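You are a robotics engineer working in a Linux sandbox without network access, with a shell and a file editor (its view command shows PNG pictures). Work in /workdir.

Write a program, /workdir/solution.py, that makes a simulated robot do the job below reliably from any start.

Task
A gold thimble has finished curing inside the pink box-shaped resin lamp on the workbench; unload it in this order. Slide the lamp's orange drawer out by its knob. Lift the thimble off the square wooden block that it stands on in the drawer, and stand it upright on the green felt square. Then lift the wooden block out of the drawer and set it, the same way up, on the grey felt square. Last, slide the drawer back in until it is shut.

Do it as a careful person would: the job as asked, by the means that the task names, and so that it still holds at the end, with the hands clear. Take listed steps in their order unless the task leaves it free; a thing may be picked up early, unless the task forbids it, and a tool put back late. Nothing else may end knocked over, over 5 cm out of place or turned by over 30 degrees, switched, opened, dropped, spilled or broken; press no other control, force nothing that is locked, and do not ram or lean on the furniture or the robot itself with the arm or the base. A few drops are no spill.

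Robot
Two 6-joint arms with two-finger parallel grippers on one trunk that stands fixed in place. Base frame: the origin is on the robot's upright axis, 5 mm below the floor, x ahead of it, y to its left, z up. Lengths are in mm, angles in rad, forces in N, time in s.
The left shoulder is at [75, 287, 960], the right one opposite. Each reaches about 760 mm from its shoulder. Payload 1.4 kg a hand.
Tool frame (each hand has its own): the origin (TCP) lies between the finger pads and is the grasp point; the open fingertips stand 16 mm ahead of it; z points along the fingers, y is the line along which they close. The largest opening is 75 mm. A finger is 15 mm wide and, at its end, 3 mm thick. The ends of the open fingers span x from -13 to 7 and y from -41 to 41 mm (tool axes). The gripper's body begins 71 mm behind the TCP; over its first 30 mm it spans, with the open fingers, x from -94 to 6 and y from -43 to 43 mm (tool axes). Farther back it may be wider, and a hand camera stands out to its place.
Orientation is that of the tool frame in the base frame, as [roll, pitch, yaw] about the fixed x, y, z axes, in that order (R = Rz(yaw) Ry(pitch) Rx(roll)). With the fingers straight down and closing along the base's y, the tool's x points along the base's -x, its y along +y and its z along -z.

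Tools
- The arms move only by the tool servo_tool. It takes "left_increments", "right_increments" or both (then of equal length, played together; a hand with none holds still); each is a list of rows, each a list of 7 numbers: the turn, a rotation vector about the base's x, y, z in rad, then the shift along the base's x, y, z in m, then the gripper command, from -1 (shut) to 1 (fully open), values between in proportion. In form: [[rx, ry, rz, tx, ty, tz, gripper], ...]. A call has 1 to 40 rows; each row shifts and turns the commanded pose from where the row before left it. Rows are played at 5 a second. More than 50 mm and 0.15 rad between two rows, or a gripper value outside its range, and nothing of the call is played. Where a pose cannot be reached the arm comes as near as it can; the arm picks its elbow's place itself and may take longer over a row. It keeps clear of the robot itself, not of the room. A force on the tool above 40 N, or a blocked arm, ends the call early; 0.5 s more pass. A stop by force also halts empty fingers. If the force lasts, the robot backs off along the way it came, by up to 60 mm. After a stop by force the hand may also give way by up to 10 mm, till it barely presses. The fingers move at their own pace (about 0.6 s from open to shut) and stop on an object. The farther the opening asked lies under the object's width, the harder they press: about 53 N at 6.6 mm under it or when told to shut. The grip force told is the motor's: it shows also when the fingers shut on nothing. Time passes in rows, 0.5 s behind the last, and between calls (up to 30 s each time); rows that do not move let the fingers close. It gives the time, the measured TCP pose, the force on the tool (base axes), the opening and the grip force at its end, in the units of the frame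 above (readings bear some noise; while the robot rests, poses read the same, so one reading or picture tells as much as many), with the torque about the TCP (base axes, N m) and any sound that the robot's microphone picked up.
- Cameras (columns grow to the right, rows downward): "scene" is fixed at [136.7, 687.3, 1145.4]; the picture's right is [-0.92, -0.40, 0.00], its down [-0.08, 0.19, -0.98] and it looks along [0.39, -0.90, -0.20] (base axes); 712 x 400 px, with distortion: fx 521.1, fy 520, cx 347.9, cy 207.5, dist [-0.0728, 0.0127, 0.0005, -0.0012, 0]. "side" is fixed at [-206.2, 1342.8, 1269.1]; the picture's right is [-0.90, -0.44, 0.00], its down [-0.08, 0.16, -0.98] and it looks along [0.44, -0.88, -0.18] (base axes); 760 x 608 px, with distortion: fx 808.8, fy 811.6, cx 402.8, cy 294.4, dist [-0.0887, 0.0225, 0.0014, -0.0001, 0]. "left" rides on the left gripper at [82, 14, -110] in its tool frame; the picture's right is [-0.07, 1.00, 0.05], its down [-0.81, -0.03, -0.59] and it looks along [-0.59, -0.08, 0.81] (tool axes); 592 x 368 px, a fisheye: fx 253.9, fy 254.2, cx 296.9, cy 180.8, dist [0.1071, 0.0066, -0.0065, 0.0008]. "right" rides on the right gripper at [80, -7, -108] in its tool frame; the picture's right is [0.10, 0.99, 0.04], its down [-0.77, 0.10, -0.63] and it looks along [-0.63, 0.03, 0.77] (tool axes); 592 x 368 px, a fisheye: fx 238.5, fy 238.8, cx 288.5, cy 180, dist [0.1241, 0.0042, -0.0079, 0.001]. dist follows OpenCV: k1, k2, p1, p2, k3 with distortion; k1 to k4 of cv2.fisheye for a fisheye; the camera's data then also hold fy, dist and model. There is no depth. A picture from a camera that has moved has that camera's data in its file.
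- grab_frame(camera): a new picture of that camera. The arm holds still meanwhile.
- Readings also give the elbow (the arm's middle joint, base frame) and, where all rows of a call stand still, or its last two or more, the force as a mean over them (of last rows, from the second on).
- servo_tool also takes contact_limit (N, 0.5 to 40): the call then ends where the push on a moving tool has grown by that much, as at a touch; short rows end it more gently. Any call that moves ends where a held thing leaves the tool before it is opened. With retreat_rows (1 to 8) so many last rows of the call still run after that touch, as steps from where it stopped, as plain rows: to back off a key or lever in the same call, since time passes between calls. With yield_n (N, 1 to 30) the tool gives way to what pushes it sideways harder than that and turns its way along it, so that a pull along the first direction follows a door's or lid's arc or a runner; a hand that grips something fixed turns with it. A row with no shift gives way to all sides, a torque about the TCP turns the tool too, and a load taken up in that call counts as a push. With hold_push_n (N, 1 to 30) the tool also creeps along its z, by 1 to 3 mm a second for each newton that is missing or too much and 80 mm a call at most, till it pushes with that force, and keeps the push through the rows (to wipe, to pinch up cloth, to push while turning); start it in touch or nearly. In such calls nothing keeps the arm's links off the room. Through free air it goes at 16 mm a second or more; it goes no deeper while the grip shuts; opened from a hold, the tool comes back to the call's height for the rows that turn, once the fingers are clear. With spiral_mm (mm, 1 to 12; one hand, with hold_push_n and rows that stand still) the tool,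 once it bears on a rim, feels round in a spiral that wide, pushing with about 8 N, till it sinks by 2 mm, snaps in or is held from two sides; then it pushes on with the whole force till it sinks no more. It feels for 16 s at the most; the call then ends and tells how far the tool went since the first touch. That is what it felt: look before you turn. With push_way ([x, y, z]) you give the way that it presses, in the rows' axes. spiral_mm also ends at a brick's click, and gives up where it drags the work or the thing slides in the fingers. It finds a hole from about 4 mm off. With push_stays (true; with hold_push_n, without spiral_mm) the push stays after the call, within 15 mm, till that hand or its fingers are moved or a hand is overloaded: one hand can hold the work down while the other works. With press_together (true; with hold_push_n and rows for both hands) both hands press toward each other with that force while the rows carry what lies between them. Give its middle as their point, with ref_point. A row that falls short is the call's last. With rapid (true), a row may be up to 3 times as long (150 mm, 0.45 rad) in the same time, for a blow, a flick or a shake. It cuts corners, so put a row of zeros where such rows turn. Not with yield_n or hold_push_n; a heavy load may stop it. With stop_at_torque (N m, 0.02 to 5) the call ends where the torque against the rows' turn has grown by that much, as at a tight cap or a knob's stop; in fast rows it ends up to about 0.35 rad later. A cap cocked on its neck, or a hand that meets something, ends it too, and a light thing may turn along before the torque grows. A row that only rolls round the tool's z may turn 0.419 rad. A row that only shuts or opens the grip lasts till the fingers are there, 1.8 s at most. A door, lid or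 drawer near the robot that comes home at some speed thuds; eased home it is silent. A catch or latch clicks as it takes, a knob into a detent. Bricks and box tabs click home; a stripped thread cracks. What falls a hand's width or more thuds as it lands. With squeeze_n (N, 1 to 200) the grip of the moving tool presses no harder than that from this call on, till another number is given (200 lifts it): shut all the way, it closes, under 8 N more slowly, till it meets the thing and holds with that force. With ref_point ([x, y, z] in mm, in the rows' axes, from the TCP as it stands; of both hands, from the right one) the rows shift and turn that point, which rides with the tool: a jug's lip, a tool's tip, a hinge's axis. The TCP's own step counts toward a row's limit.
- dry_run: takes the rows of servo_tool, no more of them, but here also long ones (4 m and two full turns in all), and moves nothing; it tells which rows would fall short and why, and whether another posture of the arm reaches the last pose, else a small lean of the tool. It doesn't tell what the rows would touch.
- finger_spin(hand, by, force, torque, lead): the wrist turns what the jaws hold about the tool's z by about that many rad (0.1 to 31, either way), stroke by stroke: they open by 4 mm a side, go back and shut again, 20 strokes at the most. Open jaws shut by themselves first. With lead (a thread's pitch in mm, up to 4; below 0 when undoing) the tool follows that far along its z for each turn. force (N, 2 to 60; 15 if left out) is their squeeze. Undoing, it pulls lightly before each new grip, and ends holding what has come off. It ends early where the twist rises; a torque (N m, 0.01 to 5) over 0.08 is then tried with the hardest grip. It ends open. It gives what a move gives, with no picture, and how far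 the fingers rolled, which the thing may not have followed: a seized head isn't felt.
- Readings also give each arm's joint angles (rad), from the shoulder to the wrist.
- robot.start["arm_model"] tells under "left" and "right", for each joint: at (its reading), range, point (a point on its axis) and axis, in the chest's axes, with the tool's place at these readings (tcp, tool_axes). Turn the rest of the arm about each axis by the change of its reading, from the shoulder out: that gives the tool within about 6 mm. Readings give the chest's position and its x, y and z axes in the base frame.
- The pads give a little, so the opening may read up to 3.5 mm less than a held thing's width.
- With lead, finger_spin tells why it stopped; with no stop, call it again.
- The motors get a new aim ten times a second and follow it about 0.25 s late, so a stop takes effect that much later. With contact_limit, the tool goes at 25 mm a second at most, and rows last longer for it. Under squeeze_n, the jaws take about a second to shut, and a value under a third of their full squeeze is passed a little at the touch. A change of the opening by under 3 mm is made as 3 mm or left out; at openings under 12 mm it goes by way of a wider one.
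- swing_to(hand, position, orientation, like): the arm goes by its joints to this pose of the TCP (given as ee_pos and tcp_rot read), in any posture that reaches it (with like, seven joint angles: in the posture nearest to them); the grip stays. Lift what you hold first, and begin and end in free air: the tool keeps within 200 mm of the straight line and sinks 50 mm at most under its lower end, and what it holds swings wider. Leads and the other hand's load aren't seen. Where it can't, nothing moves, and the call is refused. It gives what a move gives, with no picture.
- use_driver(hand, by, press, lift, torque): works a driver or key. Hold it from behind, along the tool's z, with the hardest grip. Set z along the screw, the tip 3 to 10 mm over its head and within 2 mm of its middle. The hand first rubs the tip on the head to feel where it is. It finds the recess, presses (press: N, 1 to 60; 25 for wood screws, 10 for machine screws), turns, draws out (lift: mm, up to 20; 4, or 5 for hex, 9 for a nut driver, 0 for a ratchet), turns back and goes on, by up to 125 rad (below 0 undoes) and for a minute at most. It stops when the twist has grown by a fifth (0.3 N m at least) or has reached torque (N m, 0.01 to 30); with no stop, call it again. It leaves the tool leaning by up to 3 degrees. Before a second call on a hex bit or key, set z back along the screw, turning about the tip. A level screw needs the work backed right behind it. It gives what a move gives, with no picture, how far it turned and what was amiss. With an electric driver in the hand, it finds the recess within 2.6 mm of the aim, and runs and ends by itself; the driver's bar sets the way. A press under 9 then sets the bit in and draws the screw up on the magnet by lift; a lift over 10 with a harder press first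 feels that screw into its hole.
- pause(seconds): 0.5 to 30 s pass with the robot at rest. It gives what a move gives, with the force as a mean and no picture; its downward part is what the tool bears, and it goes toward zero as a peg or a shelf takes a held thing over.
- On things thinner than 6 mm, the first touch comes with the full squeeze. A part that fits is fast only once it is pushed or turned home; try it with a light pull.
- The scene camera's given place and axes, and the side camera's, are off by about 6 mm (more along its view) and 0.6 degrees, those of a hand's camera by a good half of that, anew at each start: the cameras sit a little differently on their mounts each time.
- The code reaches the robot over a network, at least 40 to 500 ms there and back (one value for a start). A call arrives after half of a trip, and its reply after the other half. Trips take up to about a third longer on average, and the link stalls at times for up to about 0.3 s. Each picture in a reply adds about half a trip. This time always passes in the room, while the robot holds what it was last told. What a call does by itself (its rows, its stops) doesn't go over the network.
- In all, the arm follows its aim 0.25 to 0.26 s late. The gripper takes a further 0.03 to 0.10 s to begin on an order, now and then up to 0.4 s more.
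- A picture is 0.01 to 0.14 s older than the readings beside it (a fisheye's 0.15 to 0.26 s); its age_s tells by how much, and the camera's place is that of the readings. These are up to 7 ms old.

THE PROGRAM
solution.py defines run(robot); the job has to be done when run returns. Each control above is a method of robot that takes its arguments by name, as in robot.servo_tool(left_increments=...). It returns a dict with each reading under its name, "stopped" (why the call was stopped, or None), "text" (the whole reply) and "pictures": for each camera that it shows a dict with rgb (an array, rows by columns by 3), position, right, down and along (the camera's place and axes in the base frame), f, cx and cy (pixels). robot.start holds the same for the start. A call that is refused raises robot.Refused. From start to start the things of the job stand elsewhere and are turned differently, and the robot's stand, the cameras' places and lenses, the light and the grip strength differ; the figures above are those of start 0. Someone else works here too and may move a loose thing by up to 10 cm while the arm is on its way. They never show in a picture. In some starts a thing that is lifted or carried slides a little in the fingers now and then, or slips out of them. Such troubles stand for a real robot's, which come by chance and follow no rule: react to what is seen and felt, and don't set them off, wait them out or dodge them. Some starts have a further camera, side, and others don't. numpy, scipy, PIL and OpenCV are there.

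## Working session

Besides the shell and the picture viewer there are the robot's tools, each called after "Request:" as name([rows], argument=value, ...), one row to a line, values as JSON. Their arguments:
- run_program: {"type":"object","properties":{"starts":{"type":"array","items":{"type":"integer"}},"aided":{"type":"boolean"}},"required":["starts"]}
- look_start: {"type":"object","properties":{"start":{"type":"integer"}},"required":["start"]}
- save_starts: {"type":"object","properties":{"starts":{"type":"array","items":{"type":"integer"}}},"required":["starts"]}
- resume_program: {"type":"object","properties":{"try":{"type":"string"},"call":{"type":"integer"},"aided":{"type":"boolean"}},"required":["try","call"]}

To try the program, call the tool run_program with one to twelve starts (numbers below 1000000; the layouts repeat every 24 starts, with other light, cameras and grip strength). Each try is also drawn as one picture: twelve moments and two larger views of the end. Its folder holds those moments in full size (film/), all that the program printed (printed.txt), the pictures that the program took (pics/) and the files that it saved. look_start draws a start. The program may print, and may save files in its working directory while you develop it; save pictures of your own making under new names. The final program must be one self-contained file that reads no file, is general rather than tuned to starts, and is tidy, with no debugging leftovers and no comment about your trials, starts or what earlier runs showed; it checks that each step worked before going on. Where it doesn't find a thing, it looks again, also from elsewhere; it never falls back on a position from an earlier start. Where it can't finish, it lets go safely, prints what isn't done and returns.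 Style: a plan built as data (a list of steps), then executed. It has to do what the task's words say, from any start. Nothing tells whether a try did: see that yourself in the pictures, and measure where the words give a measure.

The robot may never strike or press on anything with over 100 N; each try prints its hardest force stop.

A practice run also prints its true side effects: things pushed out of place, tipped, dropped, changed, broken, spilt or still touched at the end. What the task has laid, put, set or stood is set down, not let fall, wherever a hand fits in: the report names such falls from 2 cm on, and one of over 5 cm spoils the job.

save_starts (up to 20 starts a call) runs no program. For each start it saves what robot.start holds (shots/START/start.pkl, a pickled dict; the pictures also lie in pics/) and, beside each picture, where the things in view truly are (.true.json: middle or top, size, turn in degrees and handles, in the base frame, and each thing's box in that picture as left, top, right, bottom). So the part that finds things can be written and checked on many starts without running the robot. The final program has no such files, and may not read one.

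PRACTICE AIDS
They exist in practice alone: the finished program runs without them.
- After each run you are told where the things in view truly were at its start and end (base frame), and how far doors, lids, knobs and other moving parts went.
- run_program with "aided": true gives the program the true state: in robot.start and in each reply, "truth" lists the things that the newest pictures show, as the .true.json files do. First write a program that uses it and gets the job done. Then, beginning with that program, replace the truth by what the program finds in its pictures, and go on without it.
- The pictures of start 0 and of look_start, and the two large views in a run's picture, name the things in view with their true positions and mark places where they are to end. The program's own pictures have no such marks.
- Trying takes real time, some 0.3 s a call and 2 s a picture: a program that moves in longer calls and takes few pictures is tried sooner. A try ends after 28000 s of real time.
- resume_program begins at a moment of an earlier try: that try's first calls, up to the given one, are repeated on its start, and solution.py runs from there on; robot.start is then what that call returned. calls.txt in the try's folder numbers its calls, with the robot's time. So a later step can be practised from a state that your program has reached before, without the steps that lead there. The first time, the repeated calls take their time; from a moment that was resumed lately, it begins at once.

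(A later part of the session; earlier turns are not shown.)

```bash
        excess = (slopes - np.roll(slopes, 4, 0)).clip(0)
        return np.where(grown(self.orange | self.dark, 2), 0.2, excess / (excess + 0.03))

    def block_scores(self, positions, axes):
        """For poses of the block in the camera's axes, how plainly its edges show around wooden faces."""
        points = positions[:, None] + np.vstack([BLOCK_EDGES.reshape(-1, 3), BLOCK_INSIDE]) @ axes.transpose(0, 2, 1)
        pixels = self.pixels(points.reshape(-1, 3)).reshape(len(points), -1, 2)
        framed = pixels.clip(0, np.array(self.light.shape[::-1]) - 1)
        columns, rows = np.moveaxis(framed.round().astype(int), 2, 0)
        along = np.gradient(pixels[:, :60].reshape(-1, 12, 5, 2), axis=2).reshape(-1, 60, 2)
        directions = (np.arctan2(along[..., 1], along[..., 0]) * 8 / np.pi).round().astype(int) % 8
        strengths = self.creases[directions, rows[:, :60], columns[:, :60]].reshape(-1, 12, 5).mean(2)
        eye, middles = -np.einsum("nc,nca->na", positions, axes), BLOCK_EDGES.mean(1)
        facing = ((eye[:, None] - middles) * np.round(middles - middles.mean(0)) > 0).any(2)
        wooden = (self.wood | self.gold | self.orange)[rows[:, 60:], columns[:, 60:]].mean(1)
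        return (strengths * facing).sum(1) / facing.sum(1).clip(1) * wooden * (framed == pixels).all((1, 2))

    def felts(''')
sub('10','from itertools import product','from functools import cached_property\nfrom itertools import combinations, product')
sub('15','ARC = ','''BLOCK_EDGES = np.array([np.linspace(a, b, 11)[1::2] for a, b in combinations(corners(*BLOCK), 2) if (a != b).sum() == 1])
BLOCK_INSIDE = np.mgrid[-20:21:20, -20:21:20, 4:21:16].reshape(3, -1).T
ARC = ''')
open('ed.py','a').write('''def cut(f,a,b,new):
    import glob;f=glob.glob(f'src/{f}*')[0];s=open(f).read();i=s.index(a);j=s.index(b,i) if b else len(s);open(f,'w').write(s[:i]+new+s[j:])
''')
E
python e1.py
cat > src/50_plan.py <<'E'
# ---------------------------------------------------------------- choosing hand poses

FELTS = {"thimble": "green felt", "block": "grey felt"}
# For each thing: the opening to come with, the grip in N, and the widths at which the fingers may stop on it.
GRIPS = {
    "thimble": dict(opening=40, squeeze=20, widths=(7, 25)),
    "block": dict(opening=WIDE_OPEN, squeeze=30, widths=(43, 56)),
    "knob": dict(opening=40, squeeze=35, widths=(16, 25)),
}
JUST_OUT, FULLY_OUT = 88, 100
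KNOB_ROOM = (KNOB - (6, 32, 14), KNOB + (20, 32, 10))
NEIGHBOURS = [([-45, 170, 0], [200, 400, 150]), ([-10, -400, 0], [200, -125, 70])]
SOLIDS = [("lamp", HOUSING), ("lamp", NEIGHBOURS[0]), ("lamp", NEIGHBOURS[1]), ("bench", BENCH),
          ("drawer", FRONT_PLATE), ("drawer", KNOB_ROOM), ("drawer", TRAY),
          ("thimble", ([-9, -9, 0], [9, 9, 23])), ("block", BLOCK)]
HULLS = {"thimble": lathe([(10, 2), (9, 10), (7, 20)], 12),
         "block": np.mgrid[-25:26:10, -25:26:10, 2:25:22].reshape(3, -1).T}
FINGER_SKIN = np.linspace(np.linspace([(-7, 0, 15), (-7, 2.6, 15)], [(6, 0, 16), (6, 2.6, 16)], 4),
                          np.linspace([(-67, 0, -66), (-67, 12, -66)], [(6, 0, -66), (6, 22, -66)], 4), 14).reshape(-1, 3)
GRIPPER_BODY = np.mgrid[-94:7:20, -43:44:43, -101:-70:30].reshape(3, -1).T
CAMERA_RADIUS = 20
CLUTTER_HEIGHT = 9
TOO_COSTLY = 400


def tightness(room):
    return 2 * (6 - room).clip(0) ** 2


class Solids:
    """Boxes to keep clear of: the known things, the fingers' room at the knob, and the bench beside the lamp."""

    def __init__(self, scene):
        self.boxes = [(name, scene.pose(name).inverse(), low, high) for name, (low, high) in SOLIDS]
        self.bench = scene.belief["bench"][0]

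    def room(self, points, shifts, apart):
        """For each shift of a set of points, its distance to the nearest solid except those named."""
        nearest = np.full(len(shifts), np.inf)
        for name, inverse, low, high in self.boxes:
            if name not in apart:
                local = inverse @ (shifts[:, None] + points)
                outside = np.maximum(low - local, local - high)
                distances = np.linalg.norm(outside.clip(0), axis=2) + outside.max(2).clip(max=0)
                nearest = np.minimum(nearest, distances.min(1))
        return nearest

    def crowding(self, arm, pose, opening, apart, shifts=np.zeros((1, 3))):
        """For each shift of a hand, the cost of its fingers, body and camera coming near to other things."""
        finger, camera = FINGER_SKIN + Y * opening / 2, pose @ [arm.camera_place]
        rooms = [self.room(pose @ np.vstack([finger, finger * (1, -1, 1)]), shifts, apart + ["bench"]),
                 self.room(pose @ GRIPPER_BODY, shifts, apart) - 7,
                 self.room(camera, shifts, apart) - CAMERA_RADIUS,
                 (camera + shifts)[:, 2] - self.bench - CLUTTER_HEIGHT - CAMERA_RADIUS]
        return sum(map(tightness, rooms))


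def cheapest(options, weigh):
    """The outcome of the best of (cost, ...) options; `weigh` gives an option's further cost and its outcome."""
    least, best = TOO_COSTLY, None
    for cost, *option in sorted(options, key=lambda entry: entry[0]):
        if cost < least:
            further, outcome = weigh(*option)
            if cost + further < least:
                least, best = cost + further, outcome
    if best is None:
        raise Failed("no hand can get there")
    return best


def strain(scene, arm, *poses):
    """A cost that rules out poses which an arm does not reach with ease."""
    return TOO_COSTLY * any(scene.joints_for(arm, pose, elbow_bend=0.52) is None for pose in poses)


def bearing(arm, position):
    return heading(position - arm.shoulder)


def fingertips_at(position, axes):
    return Pose(position - axes @ FINGERTIP, axes)


def stand_off(pose, back, up):
    """A hand's pose drawn back and up, without moving along the line on which the fingers close."""
    ahead = unit(np.cross(pose.axes[:, 1], Z))
    return pose.moved(np.cross(ahead, pose.axes[:, 1]) * up - ahead * back)


def plan_opening(scene, names):
    """How far the drawer may stay out without being in the way of these things on their felts."""
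    opening = FULLY_OUT
    for name, (low, high) in product(names, (FRONT_PLATE, KNOB_ROOM)):
        ahead, aside, _ = scene.pose("lamp").inverse() @ scene.pose(FELTS[name]).position
        radius = HULLS[name][:, 0].max() - 2
        if abs(aside) < high[1] + radius:
            opening = min(opening, low[0] - ahead - radius)
    return max(opening, JUST_OUT)


def plan_rest(scene, arm):
    """Where, in the lamp's frame, the steadying hand rests: on the front left of the top, far from the start key."""
    lamp, spot = scene.pose("lamp"), np.array([55, 40, HOUSING[1][2]])
    yaw = min(-28, bearing(arm, lamp @ spot) - heading(lamp.axes[:, 0]))

    def weigh(rest):
        return strain(scene, arm, lamp @ rest, lamp @ rest.moved(Z * 20)), rest

    return cheapest([(pitch, fingertips_at(spot, hand_axes(pitch, yaw))) for pitch in range(42, 88, 3)], weigh)


def plan_knob_grasp(scene, arm, widest):
    """The grasp on the knob, in the drawer's frame, rolled away from the steadying hand."""
    lamp, solids = scene.pose("lamp"), Solids(scene)
    stroke = -np.outer(np.linspace(0, widest, 8), lamp.axes[:, 0])
    apart = ["drawer"] + [name for name in scene.carrier if scene.carrier[name] == "drawer"]

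    def weigh(pitch, roll, yaw):
        axes = turn(Z * yaw * DEG) @ turn(X * roll * DEG) @ hand_axes(pitch, 0)
        grasp = Pose(KNOB - 6 * axes[:, 2], axes)
        crowded = solids.crowding(arm, lamp @ grasp, GRIPS["knob"]["opening"], apart, stroke).max()
        return crowded + strain(scene, arm, lamp @ grasp.moved(X * 10)), grasp

    angles = product(range(46, 78, 3), (36, 28), range(-16, 25, 8))
    return cheapest([(pitch + abs(yaw) - roll / 3, pitch, roll, yaw) for pitch, roll, yaw in angles], weigh)


def holds(name, thing, straight):
    """Ways to take a thing, as (cost, hand pose), for an arm that comes from this direction."""
    if name == "block":
        facing = heading(thing.axes[:, 0])
        for quarter, skew, short, pitch in product(range(4), (0, 6, 12), (0, 5, 10), range(18, 64, 3)):
            swing = (facing + 90 * quarter - straight + 180) % 360 - 180
            yaw = straight + swing - skew * np.sign(swing)
            tips = thing.position + turn(Z * yaw * DEG) @ (4 - short, 0, 11)
            if abs(swing) < 70:
                yield abs(pitch - 36) + skew + short / 2 + abs(swing) / 10, fingertips_at(tips, hand_axes(pitch, yaw))
    elif thing.axes[2, 2] > 0.7:
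        for swing, pitch in product(range(-45, 46, 15), range(18, 64, 3)):
            tips = thing.position + turn(Z * (straight + swing) * DEG) @ ((pitch - 43) / 4, 0, 4.5)
            yield abs(pitch - 36) + abs(swing) / 5, fingertips_at(tips, hand_axes(pitch, straight + swing))
    else:
        for sense, pitch in product((1, -1), range(-36, 57, 4)):
            axes = hand_axes(pitch, heading(sense * thing.axes[:, 2]))
            depth = (7 - 6.5 * abs(np.sin(pitch * DEG))) / np.cos(pitch * DEG)
            too_flat = abs(pitch + sense * LYING_TILT - 8) - 42
            cost = too_flat if too_flat < 20 else 60 + abs(pitch - 30) / 4
            yield cost, Pose(thing @ (Z * 10) + axes[:, 2] * (depth - FINGERTIP[2]), axes)


def plan_grasp(scene, name):
    """The arm and its grasp, in the thing's frame, with which a thing can be taken to its felt."""
    thing, target, solids = scene.pose(name), scene.pose(FELTS[name]).position, Solids(scene)
    apart = [name] + ["block"] * bool(thing.position[2] > scene.pose("block").position[2] + 20)

    def weigh(arm, grasp):
        cost = (strain(scene, arm, grasp, grasp.moved(Z * 40))
                or solids.crowding(arm, grasp, GRIPS[name]["opening"], apart)[0])
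        return cost, (arm, thing.inverse() @ grasp)

    arms = [arm for arm in scene.arms.values()
            if not strain(scene, arm, fingertips_at(target + Z * 30, hand_axes(52, bearing(arm, target))))]
    return cheapest([(cost + np.linalg.norm(target - arm.shoulder) / 20, arm, grasp) for arm in arms
                     for cost, grasp in holds(name, thing, bearing(arm, thing.position))], weigh)


def plan_set_down(scene, arm, name, opening):
    """The hand's pose that stands the held thing as near to its felt's middle as the drawer allows.

    A thimble that was taken lying and cannot be turned upright is laid down so that the next grasp can do it.
    """
    top, solids = scene.pose(FELTS[name]) @ (Z * PATCH[1][2]), Solids(scene)
    grasp = scene.pose(name).inverse() @ scene.pose(arm.name)
    straight = bearing(arm, top) - heading(np.cross(grasp.axes[:, 1], Z))
    shifts = lathe([(radius, 0) for radius in range(0, 31, 3)], 16)[15:]

    def weigh(swing, lean):
        axes = turn(Z * (straight + swing) * DEG) @ turn(grasp.axes[:, 1] * lean * DEG)
        stand = Pose(top + Z * 9 * abs(np.sin(lean * DEG)) - 10 * axes[:, 2] * (X + Y), axes)
        if strain(scene, arm, stand @ grasp, stand.moved(Z * 30) @ grasp):
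            return TOO_COSTLY, None
        costs = (np.linalg.norm(shifts, axis=1) + solids.crowding(arm, stand @ grasp, opening, [name], shifts)
                 + tightness(solids.room(stand @ HULLS[name], shifts, [name, "bench"])))
        pointing_away = 20 * (1 + axes[:, 2] @ unit(top - arm.shoulder)) * (abs(lean) == LYING_TILT)
        return costs.min() + pointing_away, stand.moved(shifts[costs.argmin()]) @ grasp

    leans = [0, 5, 10] + [15, 20, -5, -10, -15, -20, LYING_TILT, -LYING_TILT] * (name == "thimble")
    return cheapest([(abs(swing) / 10 + (swing / 30) ** 2 + abs(lean), swing, lean)
                     for swing, lean in product(range(-135, 136, 15), leans)], weigh)


E
cat > src/60_job.py <<'E'
# ---------------------------------------------------------------- the steps

# Places for the left hand to look from, mirrored for the right: position, pitch, yaw.
LOOKOUTS = [((380, 240, 1050), 30, -35), ((400, 200, 1050), 45, -20), ((330, 170, 1050), 18, -10)]
SAFE_HEIGHT, CARRY_HEIGHT = 135, 82     # over the bench
STEADY_FORCE, FIRM_FORCE = 18, 27
BENDING = [0.5, 1, 1, 3, 2, 1]          # degrees by which a load may put the joints off their readings
SHUT = 1.5
ATTEMPTS = 5


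class Job:
    """The steps of the job. Each checks its outcome and raises Failed if it did not come about."""

    def __init__(self, robot):
        readings = dict(robot.start)
        self.left, self.right = Arm(robot, "left", readings), Arm(robot, "right", readings)
        self.scene = Scene(robot, {"left": self.left, "right": self.right})
        self.taken_at = {}

    # moving

    def hand(self, arm):
        return self.scene.pose(arm.name)

    def joints_near(self, arm, goal):
        """Joint readings for a pose, with the fingers raised as far as it takes to reach there."""
        hinge = unit(np.cross(goal.position - arm.shoulder, Z))
        for lean in range(0, 51, 2):
            leaning = Pose(goal.position, turn(hinge * lean * DEG) @ goal.axes)
            joints = self.scene.joints_for(arm, leaning, elbow_bend=0.42)
            if joints is not None:
                return joints
        raise Failed(f"the {arm.name} hand cannot reach there")

    def go(self, arm, *goals, stride=25):
        arm.move([self.joints_near(arm, goal) for goal in goals], stride)

    def park(self, arm, lookout=LOOKOUTS[0]):
        (x, y, z), pitch, yaw = lookout
        start, goal = self.hand(arm), Pose((x, y * arm.side, z), hand_axes(pitch, yaw * arm.side))
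        rise = max(0, self.scene.belief["bench"][0] + SAFE_HEIGHT - start.position[2])
        if arm.name not in self.scene.carrier.values():
            arm.asked_opening = WIDE_OPEN
        self.go(arm, start.moved(Z * rise - X * rise / 4), goal, stride=30)
        arm.trim(self.joints_near(arm, goal))

    def approach(self, arm, name, goal, standoffs):
        """Come up to a pose in a thing's frame, looking from each stand-off (back, up); gives what was seen."""
        scene, sighted = self.scene, set()
        for back, up in standoffs:
            for _ in range(3):
                aim = scene.pose(name) @ goal
                self.go(arm, stand_off(aim, back, up), stride=20)
                sighted |= self.see(arm, name, "drawer", "lamp")
                if np.linalg.norm((scene.pose(name) @ goal).position - aim.position) < 25:
                    break
                if (back, up) != standoffs[0]:
                    raise Failed(f"the {name} has moved")
        aim, start = scene.pose(name) @ goal, self.hand(arm)
        self.go(arm, aim.toward(start, min(0.5, 8 / np.linalg.norm(aim.position - start.position))), stride=7)
        sighted |= scene.look(arm).sighted
        if np.linalg.norm((scene.pose(name) @ goal).position - self.hand(arm).position) > 20:
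            raise Failed(f"the hand did not get to the {name}")
        self.go(arm, scene.pose(name) @ goal, stride=4)
        return sighted

    def holding(self, arm, name):
        low, high = GRIPS[name]["widths"]
        return low < arm.read("grip_width") < high

    def check_hold(self, arm, name):
        if not self.holding(arm, name):
            raise Failed(f"the {name} is not between the fingers")

    # looking

    def see(self, arm, *names):
        sighted = self.scene.look(arm).sighted
        if sighted.isdisjoint(names):
            raise Failed(f"the {names[0]} is not to be seen")
        return sighted

    def survey(self, *needed):
        """Look from the free hands, from one place after another, till these things have been seen."""
        missing = set(needed)
        for lookout in LOOKOUTS:
            for arm in (self.left, self.right):
                if arm.name not in self.scene.carrier.values():
                    self.park(arm, lookout)
                    missing -= self.scene.look(arm).sighted
                    if lookout is not LOOKOUTS[0]:
                        self.park(arm)
            if not missing:
                return
        raise Failed("not found: " + ", ".join(sorted(missing)))

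    def examine(self, name, spot):
        """Look round a spot from three sides; if the thing shows from all of them, note how it lies."""
        scene, votes = self.scene, []
        arm = min(scene.arms.values(), key=lambda arm: np.linalg.norm(spot - arm.shoulder))
        for swing, radius in ((0, 50), (-25, 15), (25, 15)):
            over = Pose(np.r_[spot[:2], scene.belief["bench"]], hand_axes(15, bearing(arm, spot) + swing))
            shifts = np.outer(range(90, 200, 10), Z) - 20 * unit(spot - arm.shoulder)
            self.go(arm, over.moved(shifts[Solids(scene).crowding(arm, over, 100, [name], shifts - 10 * Z).argmin()]))
            scores, poses = zip(*scene.look(arm).guesses(name, spot, radius))
            if max(scores) < 0.75 * CLEARLY_SEEN[name]:
                break
            votes.append(scores)
            spot = poses[np.argmax(scores)].position
        self.park(arm)
        if len(votes) < 3 or np.mean(votes, 0).max() < CLEARLY_SEEN[name]:
            return False
        pose = poses[np.mean(votes, 0).argmax()]
        scene.put(name, scene.landing(name, pose.position, -Z, 0)[1] or "bench", pose, [5, 5, 2, 2, 2, 10])
        scene.lost.discard(name)
        return True

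    def search(self, name):
        """Find a lost thing: where it was last, or else wherever the lookouts show something like it."""
        last = self.scene.pose(name).position
        if self.examine(name, last):
            return
        for lookout, arm in product(LOOKOUTS, (self.left, self.right)):
            self.park(arm, lookout)
            score, pose = max(self.scene.look(arm).guesses(name, last, 130), key=lambda guess: guess[0])
            self.park(arm)
            if score > 0.75 * CLEARLY_SEEN[name] and self.examine(name, pose.position):
                return
        raise Failed(f"the {name} is not to be found")

    # the drawer

    def press_on_lamp(self, force):
        self.left.press(-Z * force)
        self.scene.loosen("left joints", BENDING)
        self.scene.look(self.left)

    def steady_lamp(self):
        """Hold the lamp down with the left hand, since it stands loose."""
        arm = self.left
        arm.asked_opening = 0
        self.approach(arm, "lamp", plan_rest(self.scene, arm), [(80, 45), (10, 16)])
        height = arm.pose().position[2]
        arm.press(-Z * 2)
        if arm.pose().position[2] < height - 12:
            raise Failed("the hand does not rest on the lamp")
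        self.press_on_lamp(STEADY_FORCE)

    def stroke(self, length, stride):
        """Draw the held knob out by about this much; gives how far the drawer is seen to have gone."""
        scene, arm = self.scene, self.right
        slide, hand, lamp = scene.slide, self.hand(arm), scene.pose("lamp")
        arm.play([arm.command.moved(-length * lamp.axes[:, 0])], stride)
        drawn = (hand.position - self.hand(arm).position) @ lamp.axes[:, 0]
        scene.belief = scene.belief.reset("slide", slide + drawn, abs(drawn) / 2 + 1)
        scene.loosen("lamp", [abs(drawn) / 2, 3, 2])
        self.see(arm, "drawer")
        scene.look(self.left)
        self.check_hold(arm, "knob")
        dragged = np.linalg.norm(scene.pose("lamp").position - lamp.position)
        if dragged > 20:
            raise Failed("the lamp goes along with the drawer")
        if dragged > 6:
            self.press_on_lamp(FIRM_FORCE)
        return abs(scene.slide - slide)

    def slide_to(self, opening):
        for count in range(10):
            way = opening - self.scene.slide
            if abs(way) < 2:
                return
            self.stroke(way if abs(way) < 22 else np.sign(way) * min(abs(way) - 10, 40 if count else 25), stride=6)
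        raise Failed("the drawer does not slide")

    def ease_home(self):
        """Push the nearly shut drawer slowly till it goes no farther."""
        for _ in range(4):
            gone = self.stroke(-4 - max(self.scene.slide, 0), stride=0.6)
            if self.scene.slide < -0.5 or gone < 0.7 and self.scene.slide < SHUT:
                return

    def slide_drawer(self, *openings):
        """Take the knob and slide the drawer to these openings while the other hand steadies the lamp."""
        scene, arm = self.scene, self.right
        self.steady_lamp()
        grasp = plan_knob_grasp(scene, arm, max(scene.slide, *openings))
        arm.asked_opening = GRIPS["knob"]["opening"]
        self.approach(arm, "drawer", grasp, [(60, 60), (22, 22)])
        arm.grip(0, squeeze_n=GRIPS["knob"]["squeeze"])
        self.check_hold(arm, "knob")
        for opening in openings:
            self.slide_to(opening or min(5, scene.slide))
            if not opening:
                self.ease_home()
        self.let_go(arm)
        self.park(arm)
        self.let_go(self.left)
        scene.loosen("slide", 4)
        scene.loosen("lamp", [4, 3, 1])
        scene.look(self.left)
        self.park(self.left)
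        scene.look(self.left)

    def open_drawer(self):
        self.slide_drawer(FULLY_OUT, plan_opening(self.scene, FELTS))
        if self.scene.slide < JUST_OUT - 6:
            raise Failed("the drawer is not out")

    def shut_drawer(self):
        self.slide_drawer(0)
        if self.scene.slide > SHUT:
            raise Failed("the drawer is not shut")

    # the thimble and the block

    def pick(self, name):
        scene = self.scene
        arm, grasp = plan_grasp(scene, name)
        arm.asked_opening = GRIPS[name]["opening"]
        height = (scene.pose(name) @ grasp).position[2] - scene.belief["bench"][0]
        self.go(arm, stand_off(scene.pose(name) @ grasp, 40, SAFE_HEIGHT + 10 - height))
        sighted = self.approach(arm, name, grasp, [(40, 75), (10, 36)])
        scene.lost.add(name)
        if name not in sighted and scene.carrier[name] == "bench":
            raise Failed(f"the {name} is not where it was")
        arm.grip(0, squeeze_n=GRIPS[name]["squeeze"])
        self.check_hold(arm, name)
        scene.lost.discard(name)
        scene.put(name, arm.name, scene.pose(name), [2, 2, 2, 4, 4, 4])
        start = self.taken_at[name] = self.hand(arm)
        lift = scene.belief["bench"][0] + CARRY_HEIGHT - (scene.pose(name) @ SHAPES[name].points)[:, 2].min()
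        self.go(arm, start.moved(Z * 20), start.moved(Z * lift - X * 8), stride=10)
        self.check_hold(arm, name)
        scene.look(arm)

    def place(self, name):
        scene, felt = self.scene, FELTS[name]
        arm = scene.arms[scene.carrier[name]]
        opening = min(WIDE_OPEN, arm.read("grip_width") + 14)
        for up, stride in ((CARRY_HEIGHT - PATCH[1][2], 18), (25, 6), (-3, 6)):
            aim = scene.pose(felt).position
            self.go(arm, plan_set_down(scene, arm, name, opening).moved(Z * up), stride=stride)
            self.check_hold(arm, name)
            if felt not in scene.look(arm).sighted and up > 0:
                self.survey(felt)
            if np.linalg.norm(scene.pose(felt).position - aim) > 15:
                raise Failed(f"the {felt} has moved")
        arm.grip(opening)
        scene.put(name, "bench", scene.pose(name), [4, 4, 2, 4, 4, 4])
        self.go(arm, self.hand(arm).moved(Z * 40 - X * 8), stride=8)
        if name not in scene.look(arm).sighted or not self.on_felt(name):
            scene.lost.add(name)
        self.park(arm)
        scene.look(arm)

    def on_felt(self, name):
        pose = self.scene.pose(FELTS[name]).inverse() @ self.scene.pose(name)
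        return abs(pose.position[:2]).max() < 32 and pose.position[2] < 14 and pose.axes[2, 2] > np.cos(15 * DEG)

    def transfer(self, name):
        """Take a thing from wherever it is to its felt."""
        scene = self.scene
        if name in scene.lost:
            self.search(name)
        if scene.carrier[name] not in scene.arms:
            opening = plan_opening(scene, [name])
            if scene.slide > opening + 6 or scene.carrier[name] == "drawer" and scene.slide < JUST_OUT - 8:
                self.slide_drawer(opening)
            self.pick(name)
        self.place(name)
        if name in scene.lost:
            self.search(name)
        if not self.on_felt(name):
            raise Failed(f"the {name} does not stand on the {FELTS[name]}")

    # after trouble

    def let_go(self, arm):
        """Take a hand off whatever it presses on or grips."""
        if arm.resting_joints is not None:
            arm.press(np.zeros(3))
            self.scene.loosen(f"{arm.name} joints", BENDING)
        elif arm.asked_opening == 0:
            arm.grip(arm.read("grip_width") + 19)
        self.go(arm, stand_off(self.hand(arm), 15, 35), stride=10)

    def withdraw(self, arm, keep):
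        """Get a hand clear. What it still holds is kept aloft, or else put back where it was taken."""
        scene = self.scene
        for name in [name for name in scene.carrier if scene.carrier[name] == arm.name]:
            arm.grip(0)
            if self.holding(arm, name):
                rise = scene.belief["bench"][0] + CARRY_HEIGHT - scene.pose(name).position[2]
                self.go(arm, self.hand(arm).moved(Z * rise), stride=10)
                if keep:
                    return
                self.go(arm, self.taken_at[name].moved(Z * 70), self.taken_at[name], stride=8)
            scene.put(name, "bench", scene.pose(name), 1)
            scene.lost.add(name)
        if self.hand(arm).position[2] < scene.belief["bench"][0] + SAFE_HEIGHT:
            self.let_go(arm)
        self.park(arm)
        scene.loosen("slide", 5)
        scene.look(arm)


PLAN = [
    ("find the lamp and the felts", Job.survey, ("drawer", "green felt", "grey felt")),
    ("slide the drawer out", Job.open_drawer, ()),
    ("stand the thimble on the green felt", Job.transfer, ("thimble",)),
    ("set the block on the grey felt", Job.transfer, ("block",)),
    ("slide the drawer shut", Job.shut_drawer, ()),
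]


def succeeds(robot, words, step, *arguments):
    try:
        step(*arguments)
    except (Failed, robot.Refused) as trouble:
        print(f"Trouble with '{words}': {trouble}")
        return False
    return True


def run(robot):
    job = Job(robot)
    for index, (words, step, arguments) in enumerate(PLAN):
        for attempt in range(1, ATTEMPTS + 1):
            if succeeds(robot, words, step, job, *arguments):
                print(f"Done: {words}")
                break
            for arm in (job.right, job.left):
                succeeds(robot, f"get the {arm.name} hand clear", job.withdraw, arm, attempt < ATTEMPTS)
        else:
            print("Not done: " + "; ".join(entry[0] for entry in PLAN[index:]))
            return
E
python - <<'E'
from ed import sub
sub('dev.py','seen=_look(S,arm,*a,**k);','GS.clear();V=_look(S,arm,*a,**k);seen=V.sighted;CAMS.append((V.camera(S.belief).position,V.camera(S.belief).axes,{n:(S.pose(n).position,S.pose(n).axes) for n in list(SHAPES)+["bench"]},dict(S.carrier),S.belief["thimble size"]));')
sub('dev.py','    return seen\n','    return V\nGS=[];CAMS=[];_bg=View.block_guess\ndef bg(V,*a):\n    r=_bg(V,*a);GS.append("B%.2f"%r[0]);return r\nView.block_guess=bg\n_gs=View.guesses\ndef gs(V,*a):\n    r=_gs(V,*a);i=np.argmax([g[0] for g in r]);print("    guess",a[0],i,"%.2f up %.2f"%(r[i][0],r[0][0]),r[i][1] and r[i][1].position-Z*V.scene.belief["bench"]);return r\nView.guesses=gs\n')
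sub('dev.py',"for f in FITS),'|","for f in FITS),*GS,'|")
sub('dev.py','g=goals[-1];','g=A.chain.pose(goals[-1]);')
sub('dev.py',"dict(robot.start)),open","dict(robot.start,cams=CAMS)),open")
s=open('plantest.py').read()
s=s[:s.index('_f=first')]+'''_f=cheapest
def cheapest(o,w):
    o=list(o);global COST;COST=1e9;c={id(x[1:][-1]) if not isinstance(x[-1],int) else tuple(x[1:]):x[0] for x in o}
    def w2(*a):
        global COST;r=w(*a);COST=min(COST,r[0]+c[id(a[-1]) if not isinstance(a[-1],int) else a]);return r
    return _f(o,w2)
'''+s[s.index('pit=lambda'):]
s=s.replace('plan_grasp(S,n,f)','plan_grasp(S,n)').replace('S.hand_over(n,a.name,[1]*6)','S.put(n,a.name,S.pose(n),1)').replace('p=S.pose(f)@plan_set_down(S,a,n,f,w)','p=plan_set_down(S,a,n,w)@g.inverse()')
s=s.replace("S.carrier[n]='bench';S.belief=S.belief.reset(n,np.r_[p.position[:2],6,0,0,heading(p.axes[:,0])],1)","S.put(n,'bench',p,1)").replace("*[(S.pose('lamp').inverse()@S.pose(f).position)[:2] for f in FELTS.values()],'rest',","")
open('plantest.py','w').write(s)
E
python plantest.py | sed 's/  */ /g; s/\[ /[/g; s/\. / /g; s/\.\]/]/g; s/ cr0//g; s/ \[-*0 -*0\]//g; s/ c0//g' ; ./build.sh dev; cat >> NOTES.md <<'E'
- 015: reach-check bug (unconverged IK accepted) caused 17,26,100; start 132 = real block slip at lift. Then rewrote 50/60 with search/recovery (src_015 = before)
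E
```

```text
015_start26 False [-37.7  32.3 -14.5]
015_start100 False [-21.2  12.5  -7.6]
015_start17 True [-0.  0. -0.]
0 100 63/-28 | thi r 51/31 -> [-1 -0] 46/20 c5 | blo l 48/0 -> 48/-14 | knob 56/30 c34 cam48 0.8s
1 100 48/-28 | thi r 39/26 -> 39/10 | blo l 39/0 -> 39/-24 | knob 56/30 c34 cam49 0.2s
2 100 63/-28 | thi r 36/26 -> 36/8 | blo r 36/0 -> [0 6] 36/64 c12 | knob 56/30 c34 cam45 0.5s
3 100 60/-28 | thi r 39/24 -> 39/20 | blo r 42/-0 -> 42/40 | knob 56/30 c34 cam45 0.3s
4 100 69/-28 | thi r 36/26 -> 36/2 | blo r 36/0 -> [-6 2] 36/3 c10 | knob 56/30 c34 cam46 0.5s
5 100 57/-28 | thi l 42/-27 -> 42/-48 | blo l 42/-0 -> 42/-16 | knob 60/25 c94 cam30 0.9s
6 100 54/-28 | thi r 48/28 -> 48/11 | blo l 45/-0 -> 45/-10 | knob 56/30 c34 cam45 0.4s
7 100 60/-28 | thi r 51/31 -> [-1 -0] 46/19 c5 | blo l 45/-0 -> 45/-15 | knob 56/30 c34 cam44 0.5s
8 100 60/-28 | thi r 48/23 -> 48/20 | blo l 51/0 -> [-1 0] 46/-7 c5 | knob 56/30 c34 cam49 0.7s
9 100 66/-28 | thi r 42/26 -> [-3 -1] 42/39 c5 | blo r 45/0 -> 45/46 | knob 52/16 c45 cam50 0.7s
10 100 57/-28 | thi l 42/-27 -> 42/-42 | blo l 45/-0 -> 45/-1 | knob 62/22 c306 cam24 0.8s
11 100 66/-28 | thi r 60/22 -> [-3 -0] 45/11 c15 | blo l 54/-0 cr22 -> [-1 0] 49/-12 c5 | knob 60/17 c48 cam36 2.6s
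12 100 72/-28 | thi r 51/22 -> [-1 -0] 46/6 c5 | blo r 51/0 -> [-8 3] 51/4 c13 | knob 56/30 c34 cam46 1.3s
13 100 48/-28 | thi r 45/33 -> 45/17 | blo l 36/0 -> 36/-6 | knob 56/30 c34 cam45 0.2s
14 100 66/-28 | thi r 51/25 -> [-1 -0] 46/19 c5 | blo l 51/-12 cr66 -> [-1 0] 46/-9 c5 | knob 56/30 c34 cam43 1.9s
15 100 72/-28 | thi r 42/27 -> 42/15 | blo r 45/0 -> 45/43 | knob 56/30 c34 cam46 0.5s
16 88 57/-28 | thi r 48/24 -> [-9 -8] 48/28 c12 | blo l 51/-0 -> 51/-8 | knob 52/16 c50 cam47 1.7s
17 100 57/-28 | thi r 36/31 -> [-3 1] 36/-1 c7 | blo r 39/-0 -> 39/43 | knob 52/40 c64 cam46 0.7s
18 100 57/-28 | thi r 45/32 -> 45/23 | blo l 45/0 -> 45/-10 | knob 56/30 c34 cam44 0.3s
19 88 60/-28 | thi l 51/-32 -> [-22 -0] 46/0 c30 | blo l 51/-6 cr28 -> [-1 0] 46/-10 c5 | knob 56/30 c34 cam43 3.6s
20 100 54/-28 | thi r 36/26 -> 36/13 | blo r 36/0 -> 36/48 | knob 56/30 c34 cam47 0.2s
21 88 69/-28 | thi r 48/29 -> 48/20 | blo r 51/-0 -> [-21 -0] 51/2 c26 | knob 56/30 c37 cam43 1.6s
22 100 57/-28 | thi l 45/-28 -> [1 -1] 50/-43 cr24 c29 | blo l 45/-0 -> 45/-18 | knob 58/27 c37 cam39 1.6s
23 100 57/-28 | thi r 48/29 -> 48/12 | blo l 45/0 -> 45/-22 | knob 56/30 c34 cam45 0.4s
1317 solution.py
```

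```bash
cd /workdir && ls && wc -l src/*.py && cat src/10_base.py src/15_shapes.py src/20_picture.py
```

```text
__pycache__
a1.py
a2.py
a3.py
a4.py
a5.py
a6.py
a7.py
a8.py
build.sh
cal.py
cam.py
col.py
data.py
dev.py
e1.py
ed.py
exp2.py
explib.py
f.sh
kin.py
lag.py
lag2.py
lag3.py
m.png
m2.png
mk.py
mont.py
off1.py
old
ov
ovl.py
pics
plantest.py
pnp.pkl
reach.py
replay.py
runs
sh2.py
shots
show.py
shp.py
sl.py
solution.py
src
src_012
src_015
start0
summ.py
t1.py
tr.py
v.sh
zoom.py
   92 src/10_base.py
   51 src/15_shapes.py
  140 src/20_picture.py
  115 src/30_arm.py
  320 src/40_scene.py
  191 src/50_plan.py
  337 src/60_job.py
 1246 total
from functools import cached_property
from itertools import combinations, product

import cv2
import numpy as np
from scipy.ndimage import gaussian_filter1d, map_coordinates
from scipy.spatial.transform import Rotation

X, Y, Z = np.eye(3)
DEG = np.pi / 180


class Failed(Exception):
    """A step did not come about."""


# ---------------------------------------------------------------- geometry

def turn(vector):
    """Rotation matrix of a rotation vector."""
    return cv2.Rodrigues(np.asarray(vector, float))[0]


def turn_between(start, end):
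    """Rotation vector, in base axes, that leads from one orientation to another."""
    return Rotation.from_matrix(end @ start.T).as_rotvec()


def unit(vectors):
    return vectors / (np.linalg.norm(vectors, axis=-1, keepdims=True) + 1e-12)


def heading(vector):
    return np.arctan2(vector[1], vector[0]) / DEG


def hand_axes(pitch, yaw):
    """Tool axes with the fingers raised by pitch from straight down, pointing along yaw (degrees)."""
    return turn(Z * yaw * DEG) @ turn(-Y * pitch * DEG) @ np.diag([-1.0, 1.0, -1.0])


class Pose:
    """A frame; `@` chains it with another frame or applies it to points."""

    def __init__(self, position=(0, 0, 0), axes=np.eye(3)):
        self.position, self.axes = np.asarray(position, float), axes

    def __matmul__(self, other):
        if isinstance(other, Pose):
            return Pose(self @ other.position, self.axes @ other.axes)
        return np.asarray(other) @ self.axes.T + self.position

    def inverse(self):
        return Pose(-self.position @ self.axes, self.axes.T)

    def moved(self, shift):
        return Pose(self.position + shift, self.axes)

    def toward(self, other, share):
        return Pose(self.position + share * (other.position - self.position),
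                    turn(share * turn_between(self.axes, other.axes)) @ self.axes)


def path(poses, stride):
    """Poses on the straight lines through these, at most `stride` mm (or stride / 300 rad) apart."""
    steps = poses[:1]
    for start, end in zip(poses, poses[1:]):
        length = max(np.linalg.norm(end.position - start.position),
                     300 * np.linalg.norm(turn_between(start.axes, end.axes)))
        steps += [start.toward(end, share) for share in np.linspace(0, 1, int(length / stride) + 2)[1:]]
    return steps


def corners(low, high):
    return np.array([[x, y, z] for x in (low[0], high[0]) for y in (low[1], high[1])
                     for z in (low[2], high[2])], float)


def lathe(profile, count=20):
    """Points of a body that is round about z, from (radius, height) pairs."""
    angles = np.arange(count) * 2 * np.pi / count
    return np.vstack([np.c_[r * np.cos(angles), r * np.sin(angles), np.full(count, h)] for r, h in profile])


def silhouette(points):
    """Indices of the points, given in a camera's axes, that go round a convex body's outline."""
    ahead = unit(unit(points).sum(0))
    side = unit(np.cross(ahead, Y))
    flat = points @ np.c_[side, np.cross(ahead, side)] / np.maximum(points @ ahead, 1)[:, None]
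    return cv2.convexHull((flat * 1000).astype(np.float32), clockwise=True, returnPoints=False)[:, 0]


# ---------------------------------------------------------------- shapes (mm)

class Shape:
    """Convex parts whose outlines bound a colour region; the last `holes` of them lie outside it."""

    def __init__(self, *parts, holes=0):
        self.points = np.vstack(parts)
        self.parts = np.split(np.arange(len(self.points)), np.cumsum([len(part) for part in parts])[:-1])
        self.senses = [1] * (len(parts) - holes) + [-1] * holes

    def edges(self, seen):
        """Start and end indices of the outline's edges, for the points as a camera sees them."""
        loops = [part[silhouette(seen[part])][::sense] for part, sense in zip(self.parts, self.senses)]
        return np.concatenate(loops), np.concatenate([np.roll(loop, -1) for loop in loops])


# The lamp's frame lies on the bench under the shut drawer's knob, x into the lamp, y to the left.
# The drawer's frame slides with the knob. Every other thing's frame is the middle of its foot.
TRAVEL = 105
KNOB = np.array([1.4, 0, 34.3])
NEST = np.array([76, 0, 13.0])
FRONT_PLATE = ([21.5, -71.2, 8.2], [23.7, 71.2, 58.4])
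HOUSING = ([25, -91, 0], [187, 91, 90])
BLOCK = ([-25, -25, 0], [25, 25, 24])
TRAY = ([22, -72, 7], [160, 72, 13])
PATCH = ([-39, -39, 0], [39, 39, 6])
BENCH = ([250, -500, -50], [850, 500, 0])
LYING_TILT = 96
FINGERTIP = np.array([6.0, 0, 16])
FINGER_OUTLINE = np.array([[-34.1, 0, -21.6], [-6.7, 0, 14.8], [4.9, 0, 16], [5.8, 2.6, 16],
                           [6.3, 7.3, -12.2], [6.3, 14.3, -29]])
BLOCK_EDGES = np.array([np.linspace(a, b, 11)[1::2] for a, b in combinations(corners(*BLOCK), 2) if (a != b).sum() == 1])
BLOCK_INSIDE = np.mgrid[-20:21:20, -20:21:20, 4:21:16].reshape(3, -1).T
ARC = np.c_[np.cos(np.arange(-75, 76, 25) * DEG), np.sin(np.arange(-75, 76, 25) * DEG)]
FELT = Shape(corners([-39, -39, 0], [39, 39, 4]), corners([-39, -39, 3.9], [39, 39, 4]))
SHAPES = {
    "drawer": Shape(corners(*FRONT_PLATE), lathe(ARC * (11.1, 6.2))[:, [2, 0, 1]] + KNOB,
                    lathe([(6.5, 18), (6.5, 20)])[:, [2, 0, 1]] + KNOB, holes=2),
    "lamp": Shape(corners([26.4, 22.5, 67.9], [26.5, 57.8, 82.9])),
    "green felt": FELT,
    "grey felt": FELT,
    "thimble": Shape(lathe([(9.3, 0), (9.5, 1.5), (6.9, 18.5), (4.5, 20.8), (1.5, 22.4)])),
    "block": Shape(corners(*BLOCK)),
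}


def fingers(opening):
    sides = [(FINGER_OUTLINE + Y * opening / 2) * (1, side, 1) for side in (1, -1)]
    return Shape(*[line[i:i + 2] for line in sides for i in range(len(line) - 1)])


# ---------------------------------------------------------------- pictures

def grown(mask, by):
    kernel = cv2.getStructuringElement(cv2.MORPH_ELLIPSE, (2 * by + 1, 2 * by + 1))
    return cv2.dilate(mask.view(np.uint8), kernel).view(bool)


def closed(mask, by):
    return ~grown(~grown(mask, by), by)


def regions(mask, least, most=12):
    """The largest connected parts of a mask."""
    _, labels, stats, _ = cv2.connectedComponentsWithStats(mask.view(np.uint8), connectivity=4)
    areas = stats[1:, cv2.CC_STAT_AREA]
    return [labels == i + 1 for i in np.argsort(-areas)[:most] if areas[i] >= least]


class Picture:
    """A frame of a hand's fisheye camera. It gives outlines: rays to edge points with their outward ways."""

    def __init__(self, data, tool):
        axes = Rotation.from_matrix(np.array([data["right"], data["down"], data["along"]], float).T).as_matrix()
        self.mount = tool.inverse() @ Pose(data["position"], axes)
        self.lens = np.array([[data["f"], 0, data["cx"]], [0, data["fy"], data["cy"]], [0, 0, 1]], float)
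        self.dist = np.array(data["dist"], float)
        self.rgb = cv2.GaussianBlur(np.asarray(data["rgb"], np.float32), (0, 0), 0.7)
        self.light = self.rgb.mean(2)
        hues = -np.diff(np.log(self.rgb + 6), axis=2)
        lit = hues[self.light >= np.median(self.light) / 2 + 10]
        white = np.median(lit[abs(lit[:, 1] - np.percentile(lit[:, 1], 12)) < 0.08], 0)
        self.red, self.yellow = red, yellow = np.moveaxis(hues - white, 2, 0)
        self.wood = (self.light > 40) & (abs(red - 0.17) < 0.15) & (abs(yellow - 0.45) < 0.28)
        wood_red, wood_yellow, self.bright = np.median(np.dstack([red, yellow, self.light])[self.wood], 0)
        self.dark = (self.light < 0.5 * self.bright) & (abs(red - 0.08) < 0.3) & (abs(yellow - 0.15) < 0.35)
        self.orange = closed((red > 0.38) & (yellow > 0.1) & (red + yellow > 0.75), 2)
        rich = (yellow > wood_yellow + 0.26) & (red > -0.1) & (red < 0.45)
        warm = red > 0.03 + wood_red / 2 + 0.085 * yellow
        self.gold, self.lemon = rich & warm, rich & ~warm

    def pixels(self, points):
        """Pixels of points that are given in the camera's axes."""
        off = np.hypot(points[:, 0], points[:, 1]) + 1e-9
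        angle = np.arctan2(off, points[:, 2])
        radius = angle * np.polyval(np.r_[self.dist[::-1], 1], np.minimum(angle, 1.4) ** 2)
        return points[:, :2] * (radius / off)[:, None] @ self.lens[:2, :2] + self.lens[:2, 2]

    def rays(self, pixels):
        """Unit rays, in the camera's axes, through pixels."""
        flat = cv2.fisheye.undistortPoints(pixels.reshape(-1, 1, 2), self.lens, self.dist).reshape(-1, 2)
        return unit(np.c_[flat, np.ones(len(flat))])

    def covered(self, points):
        """Mask of what a convex body, given in the camera's axes, covers."""
        mask = np.zeros(self.light.shape, np.uint8)
        loop = points[silhouette(points)]
        rim = np.vstack([loop + share * (np.roll(loop, 1, 0) - loop) for share in (0, 0.25, 0.5, 0.75)])
        if rim[:, 2].min() > 0:
            cv2.fillConvexPoly(mask, cv2.convexHull(self.pixels(rim).round().astype(np.int32)), 1)
        return mask.view(bool)

    def outline(self, mask, hidden, holes=False, channels=(0, 1, 2)):
        """Sub-pixel outline of a region, without the points next to something that may hide it."""
        found = [np.zeros((0, 2, 3))]
        steps = np.arange(-3, 3.01, 0.5)
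        mode = cv2.RETR_LIST if holes else cv2.RETR_EXTERNAL
        for contour in cv2.findContours(mask.astype(np.uint8), mode, cv2.CHAIN_APPROX_NONE)[0]:
            if len(contour) < 14:
                continue
            points = gaussian_filter1d(contour[:, 0].astype(float), 1.5, axis=0, mode="wrap")
            along = unit(np.roll(points, -1, 0) - np.roll(points, 1, 0))[::2]
            points, outward = points[::2], np.c_[-along[:, 1], along[:, 0]]
            probes = (points[:, None] + outward[:, None] * steps[:, None]).transpose(2, 0, 1)[::-1]
            colour = np.stack([map_coordinates(self.rgb[..., c], probes, order=1, mode="nearest")
                               for c in channels], -1)
            change = colour[:, -1] - colour[:, 0]
            slope = np.maximum(np.einsum("psc,pc->ps", np.diff(colour, axis=1), unit(change)), 0) ** 3
            shift = slope @ (steps[1:] - 0.25) / (slope.sum(1) + 1e-9)
            keep = (np.sqrt((change ** 2).mean(1)) > 8) & (abs(shift) < 2.2)
            keep &= (points > 3).all(1) & (points + 4 < mask.shape[::-1]).all(1)
            keep &= map_coordinates(hidden.view(np.uint8), probes[:, :, -1], order=0, mode="nearest") == 0
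            points = points + outward * shift[:, None]
            rays = self.rays(points)
            found.append(np.stack([rays, unit(self.rays(points + outward) - rays)], 1)[keep])
        return np.vstack(found)

    @cached_property
    def creases(self):
        """For eight directions, how plainly an edge runs that way through each pixel, from 0 to 1."""
        down, right = np.gradient(cv2.GaussianBlur(np.log(self.rgb + 10), (0, 0), 0.8), axis=(0, 1))
        slopes = np.array([np.sqrt(((down * np.cos(a) - right * np.sin(a)) ** 2).mean(2)) for a in np.arange(8) * np.pi / 8])
        excess = (slopes - np.roll(slopes, 4, 0)).clip(0)
        return np.where(grown(self.orange | self.dark, 2), 0.2, excess / (excess + 0.03))

    def block_scores(self, positions, axes):
        """For poses of the block in the camera's axes, how plainly its edges show around wooden faces."""
        points = positions[:, None] + np.vstack([BLOCK_EDGES.reshape(-1, 3), BLOCK_INSIDE]) @ axes.transpose(0, 2, 1)
        pixels = self.pixels(points.reshape(-1, 3)).reshape(len(points), -1, 2)
        framed = pixels.clip(0, np.array(self.light.shape[::-1]) - 1)
        columns, rows = np.moveaxis(framed.round().astype(int), 2, 0)
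        along = np.gradient(pixels[:, :60].reshape(-1, 12, 5, 2), axis=2).reshape(-1, 60, 2)
        directions = (np.arctan2(along[..., 1], along[..., 0]) * 8 / np.pi).round().astype(int) % 8
        strengths = self.creases[directions, rows[:, :60], columns[:, :60]].reshape(-1, 12, 5).mean(2)
        eye, middles = -np.einsum("nc,nca->na", positions, axes), BLOCK_EDGES.mean(1)
        facing = ((eye[:, None] - middles) * np.round(middles - middles.mean(0)) > 0).any(2)
        wooden = (self.wood | self.gold | self.orange)[rows[:, 60:], columns[:, 60:]].mean(1)
        return (strengths * facing).sum(1) / facing.sum(1).clip(1) * wooden * (framed == pixels).all((1, 2))

    def felts(self, name, hidden):
        """Outlines that may be the green or the grey felt: a coloured dot ringed by that cloth."""
        if name == "green felt":
            dots, cloth, dimmest = self.lemon, (self.red < -0.15) & (self.yellow > 0.1), 0.2
        else:
            dots = (self.red > 0.45) & (self.yellow < -0.12)
            cloth, dimmest = (abs(self.red) < 0.2) & (abs(self.yellow) < 0.17), 0.42
        for dot in regions(dots, 30):
            ring = grown(dot, 4) & ~grown(dot, 2)
            if cloth[ring].mean() < 0.4:
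                continue
            level = np.median(self.light[ring & cloth])
            whole = cloth & (self.light > 0.55 * level) & (self.light < 1.5 * level) | grown(dot, 2)
            for region in regions(whole, 40):
                if level > dimmest * self.bright and region[dot].any():
                    yield self.outline(region, hidden | self.dark | self.gold | self.orange)

    def displays(self, near):
        """Outlines that may be the lamp's display: a cyan digit on black."""
        digit = (self.red < -0.2) & (self.yellow < 0.02) & (self.light > 0.6 * self.bright)
        whole = (self.light < 0.55 * self.bright) & (self.red + self.yellow < -0.12) | grown(digit, 2)
        for region in regions(whole & near, 60, 3):
            if 0.02 < digit[region].mean() < 0.4:
                yield self.outline(region, self.dark)

    def drawers(self):
        """Outlines that may be the drawer's orange front, which a finger may cut in two."""
        for region in regions(self.orange, 200, 4):
            joined = [part for part in regions(self.orange, 60) if (part & grown(region, 25)).any()]
            yield self.outline(np.any(joined, 0), self.dark, holes=True)
```

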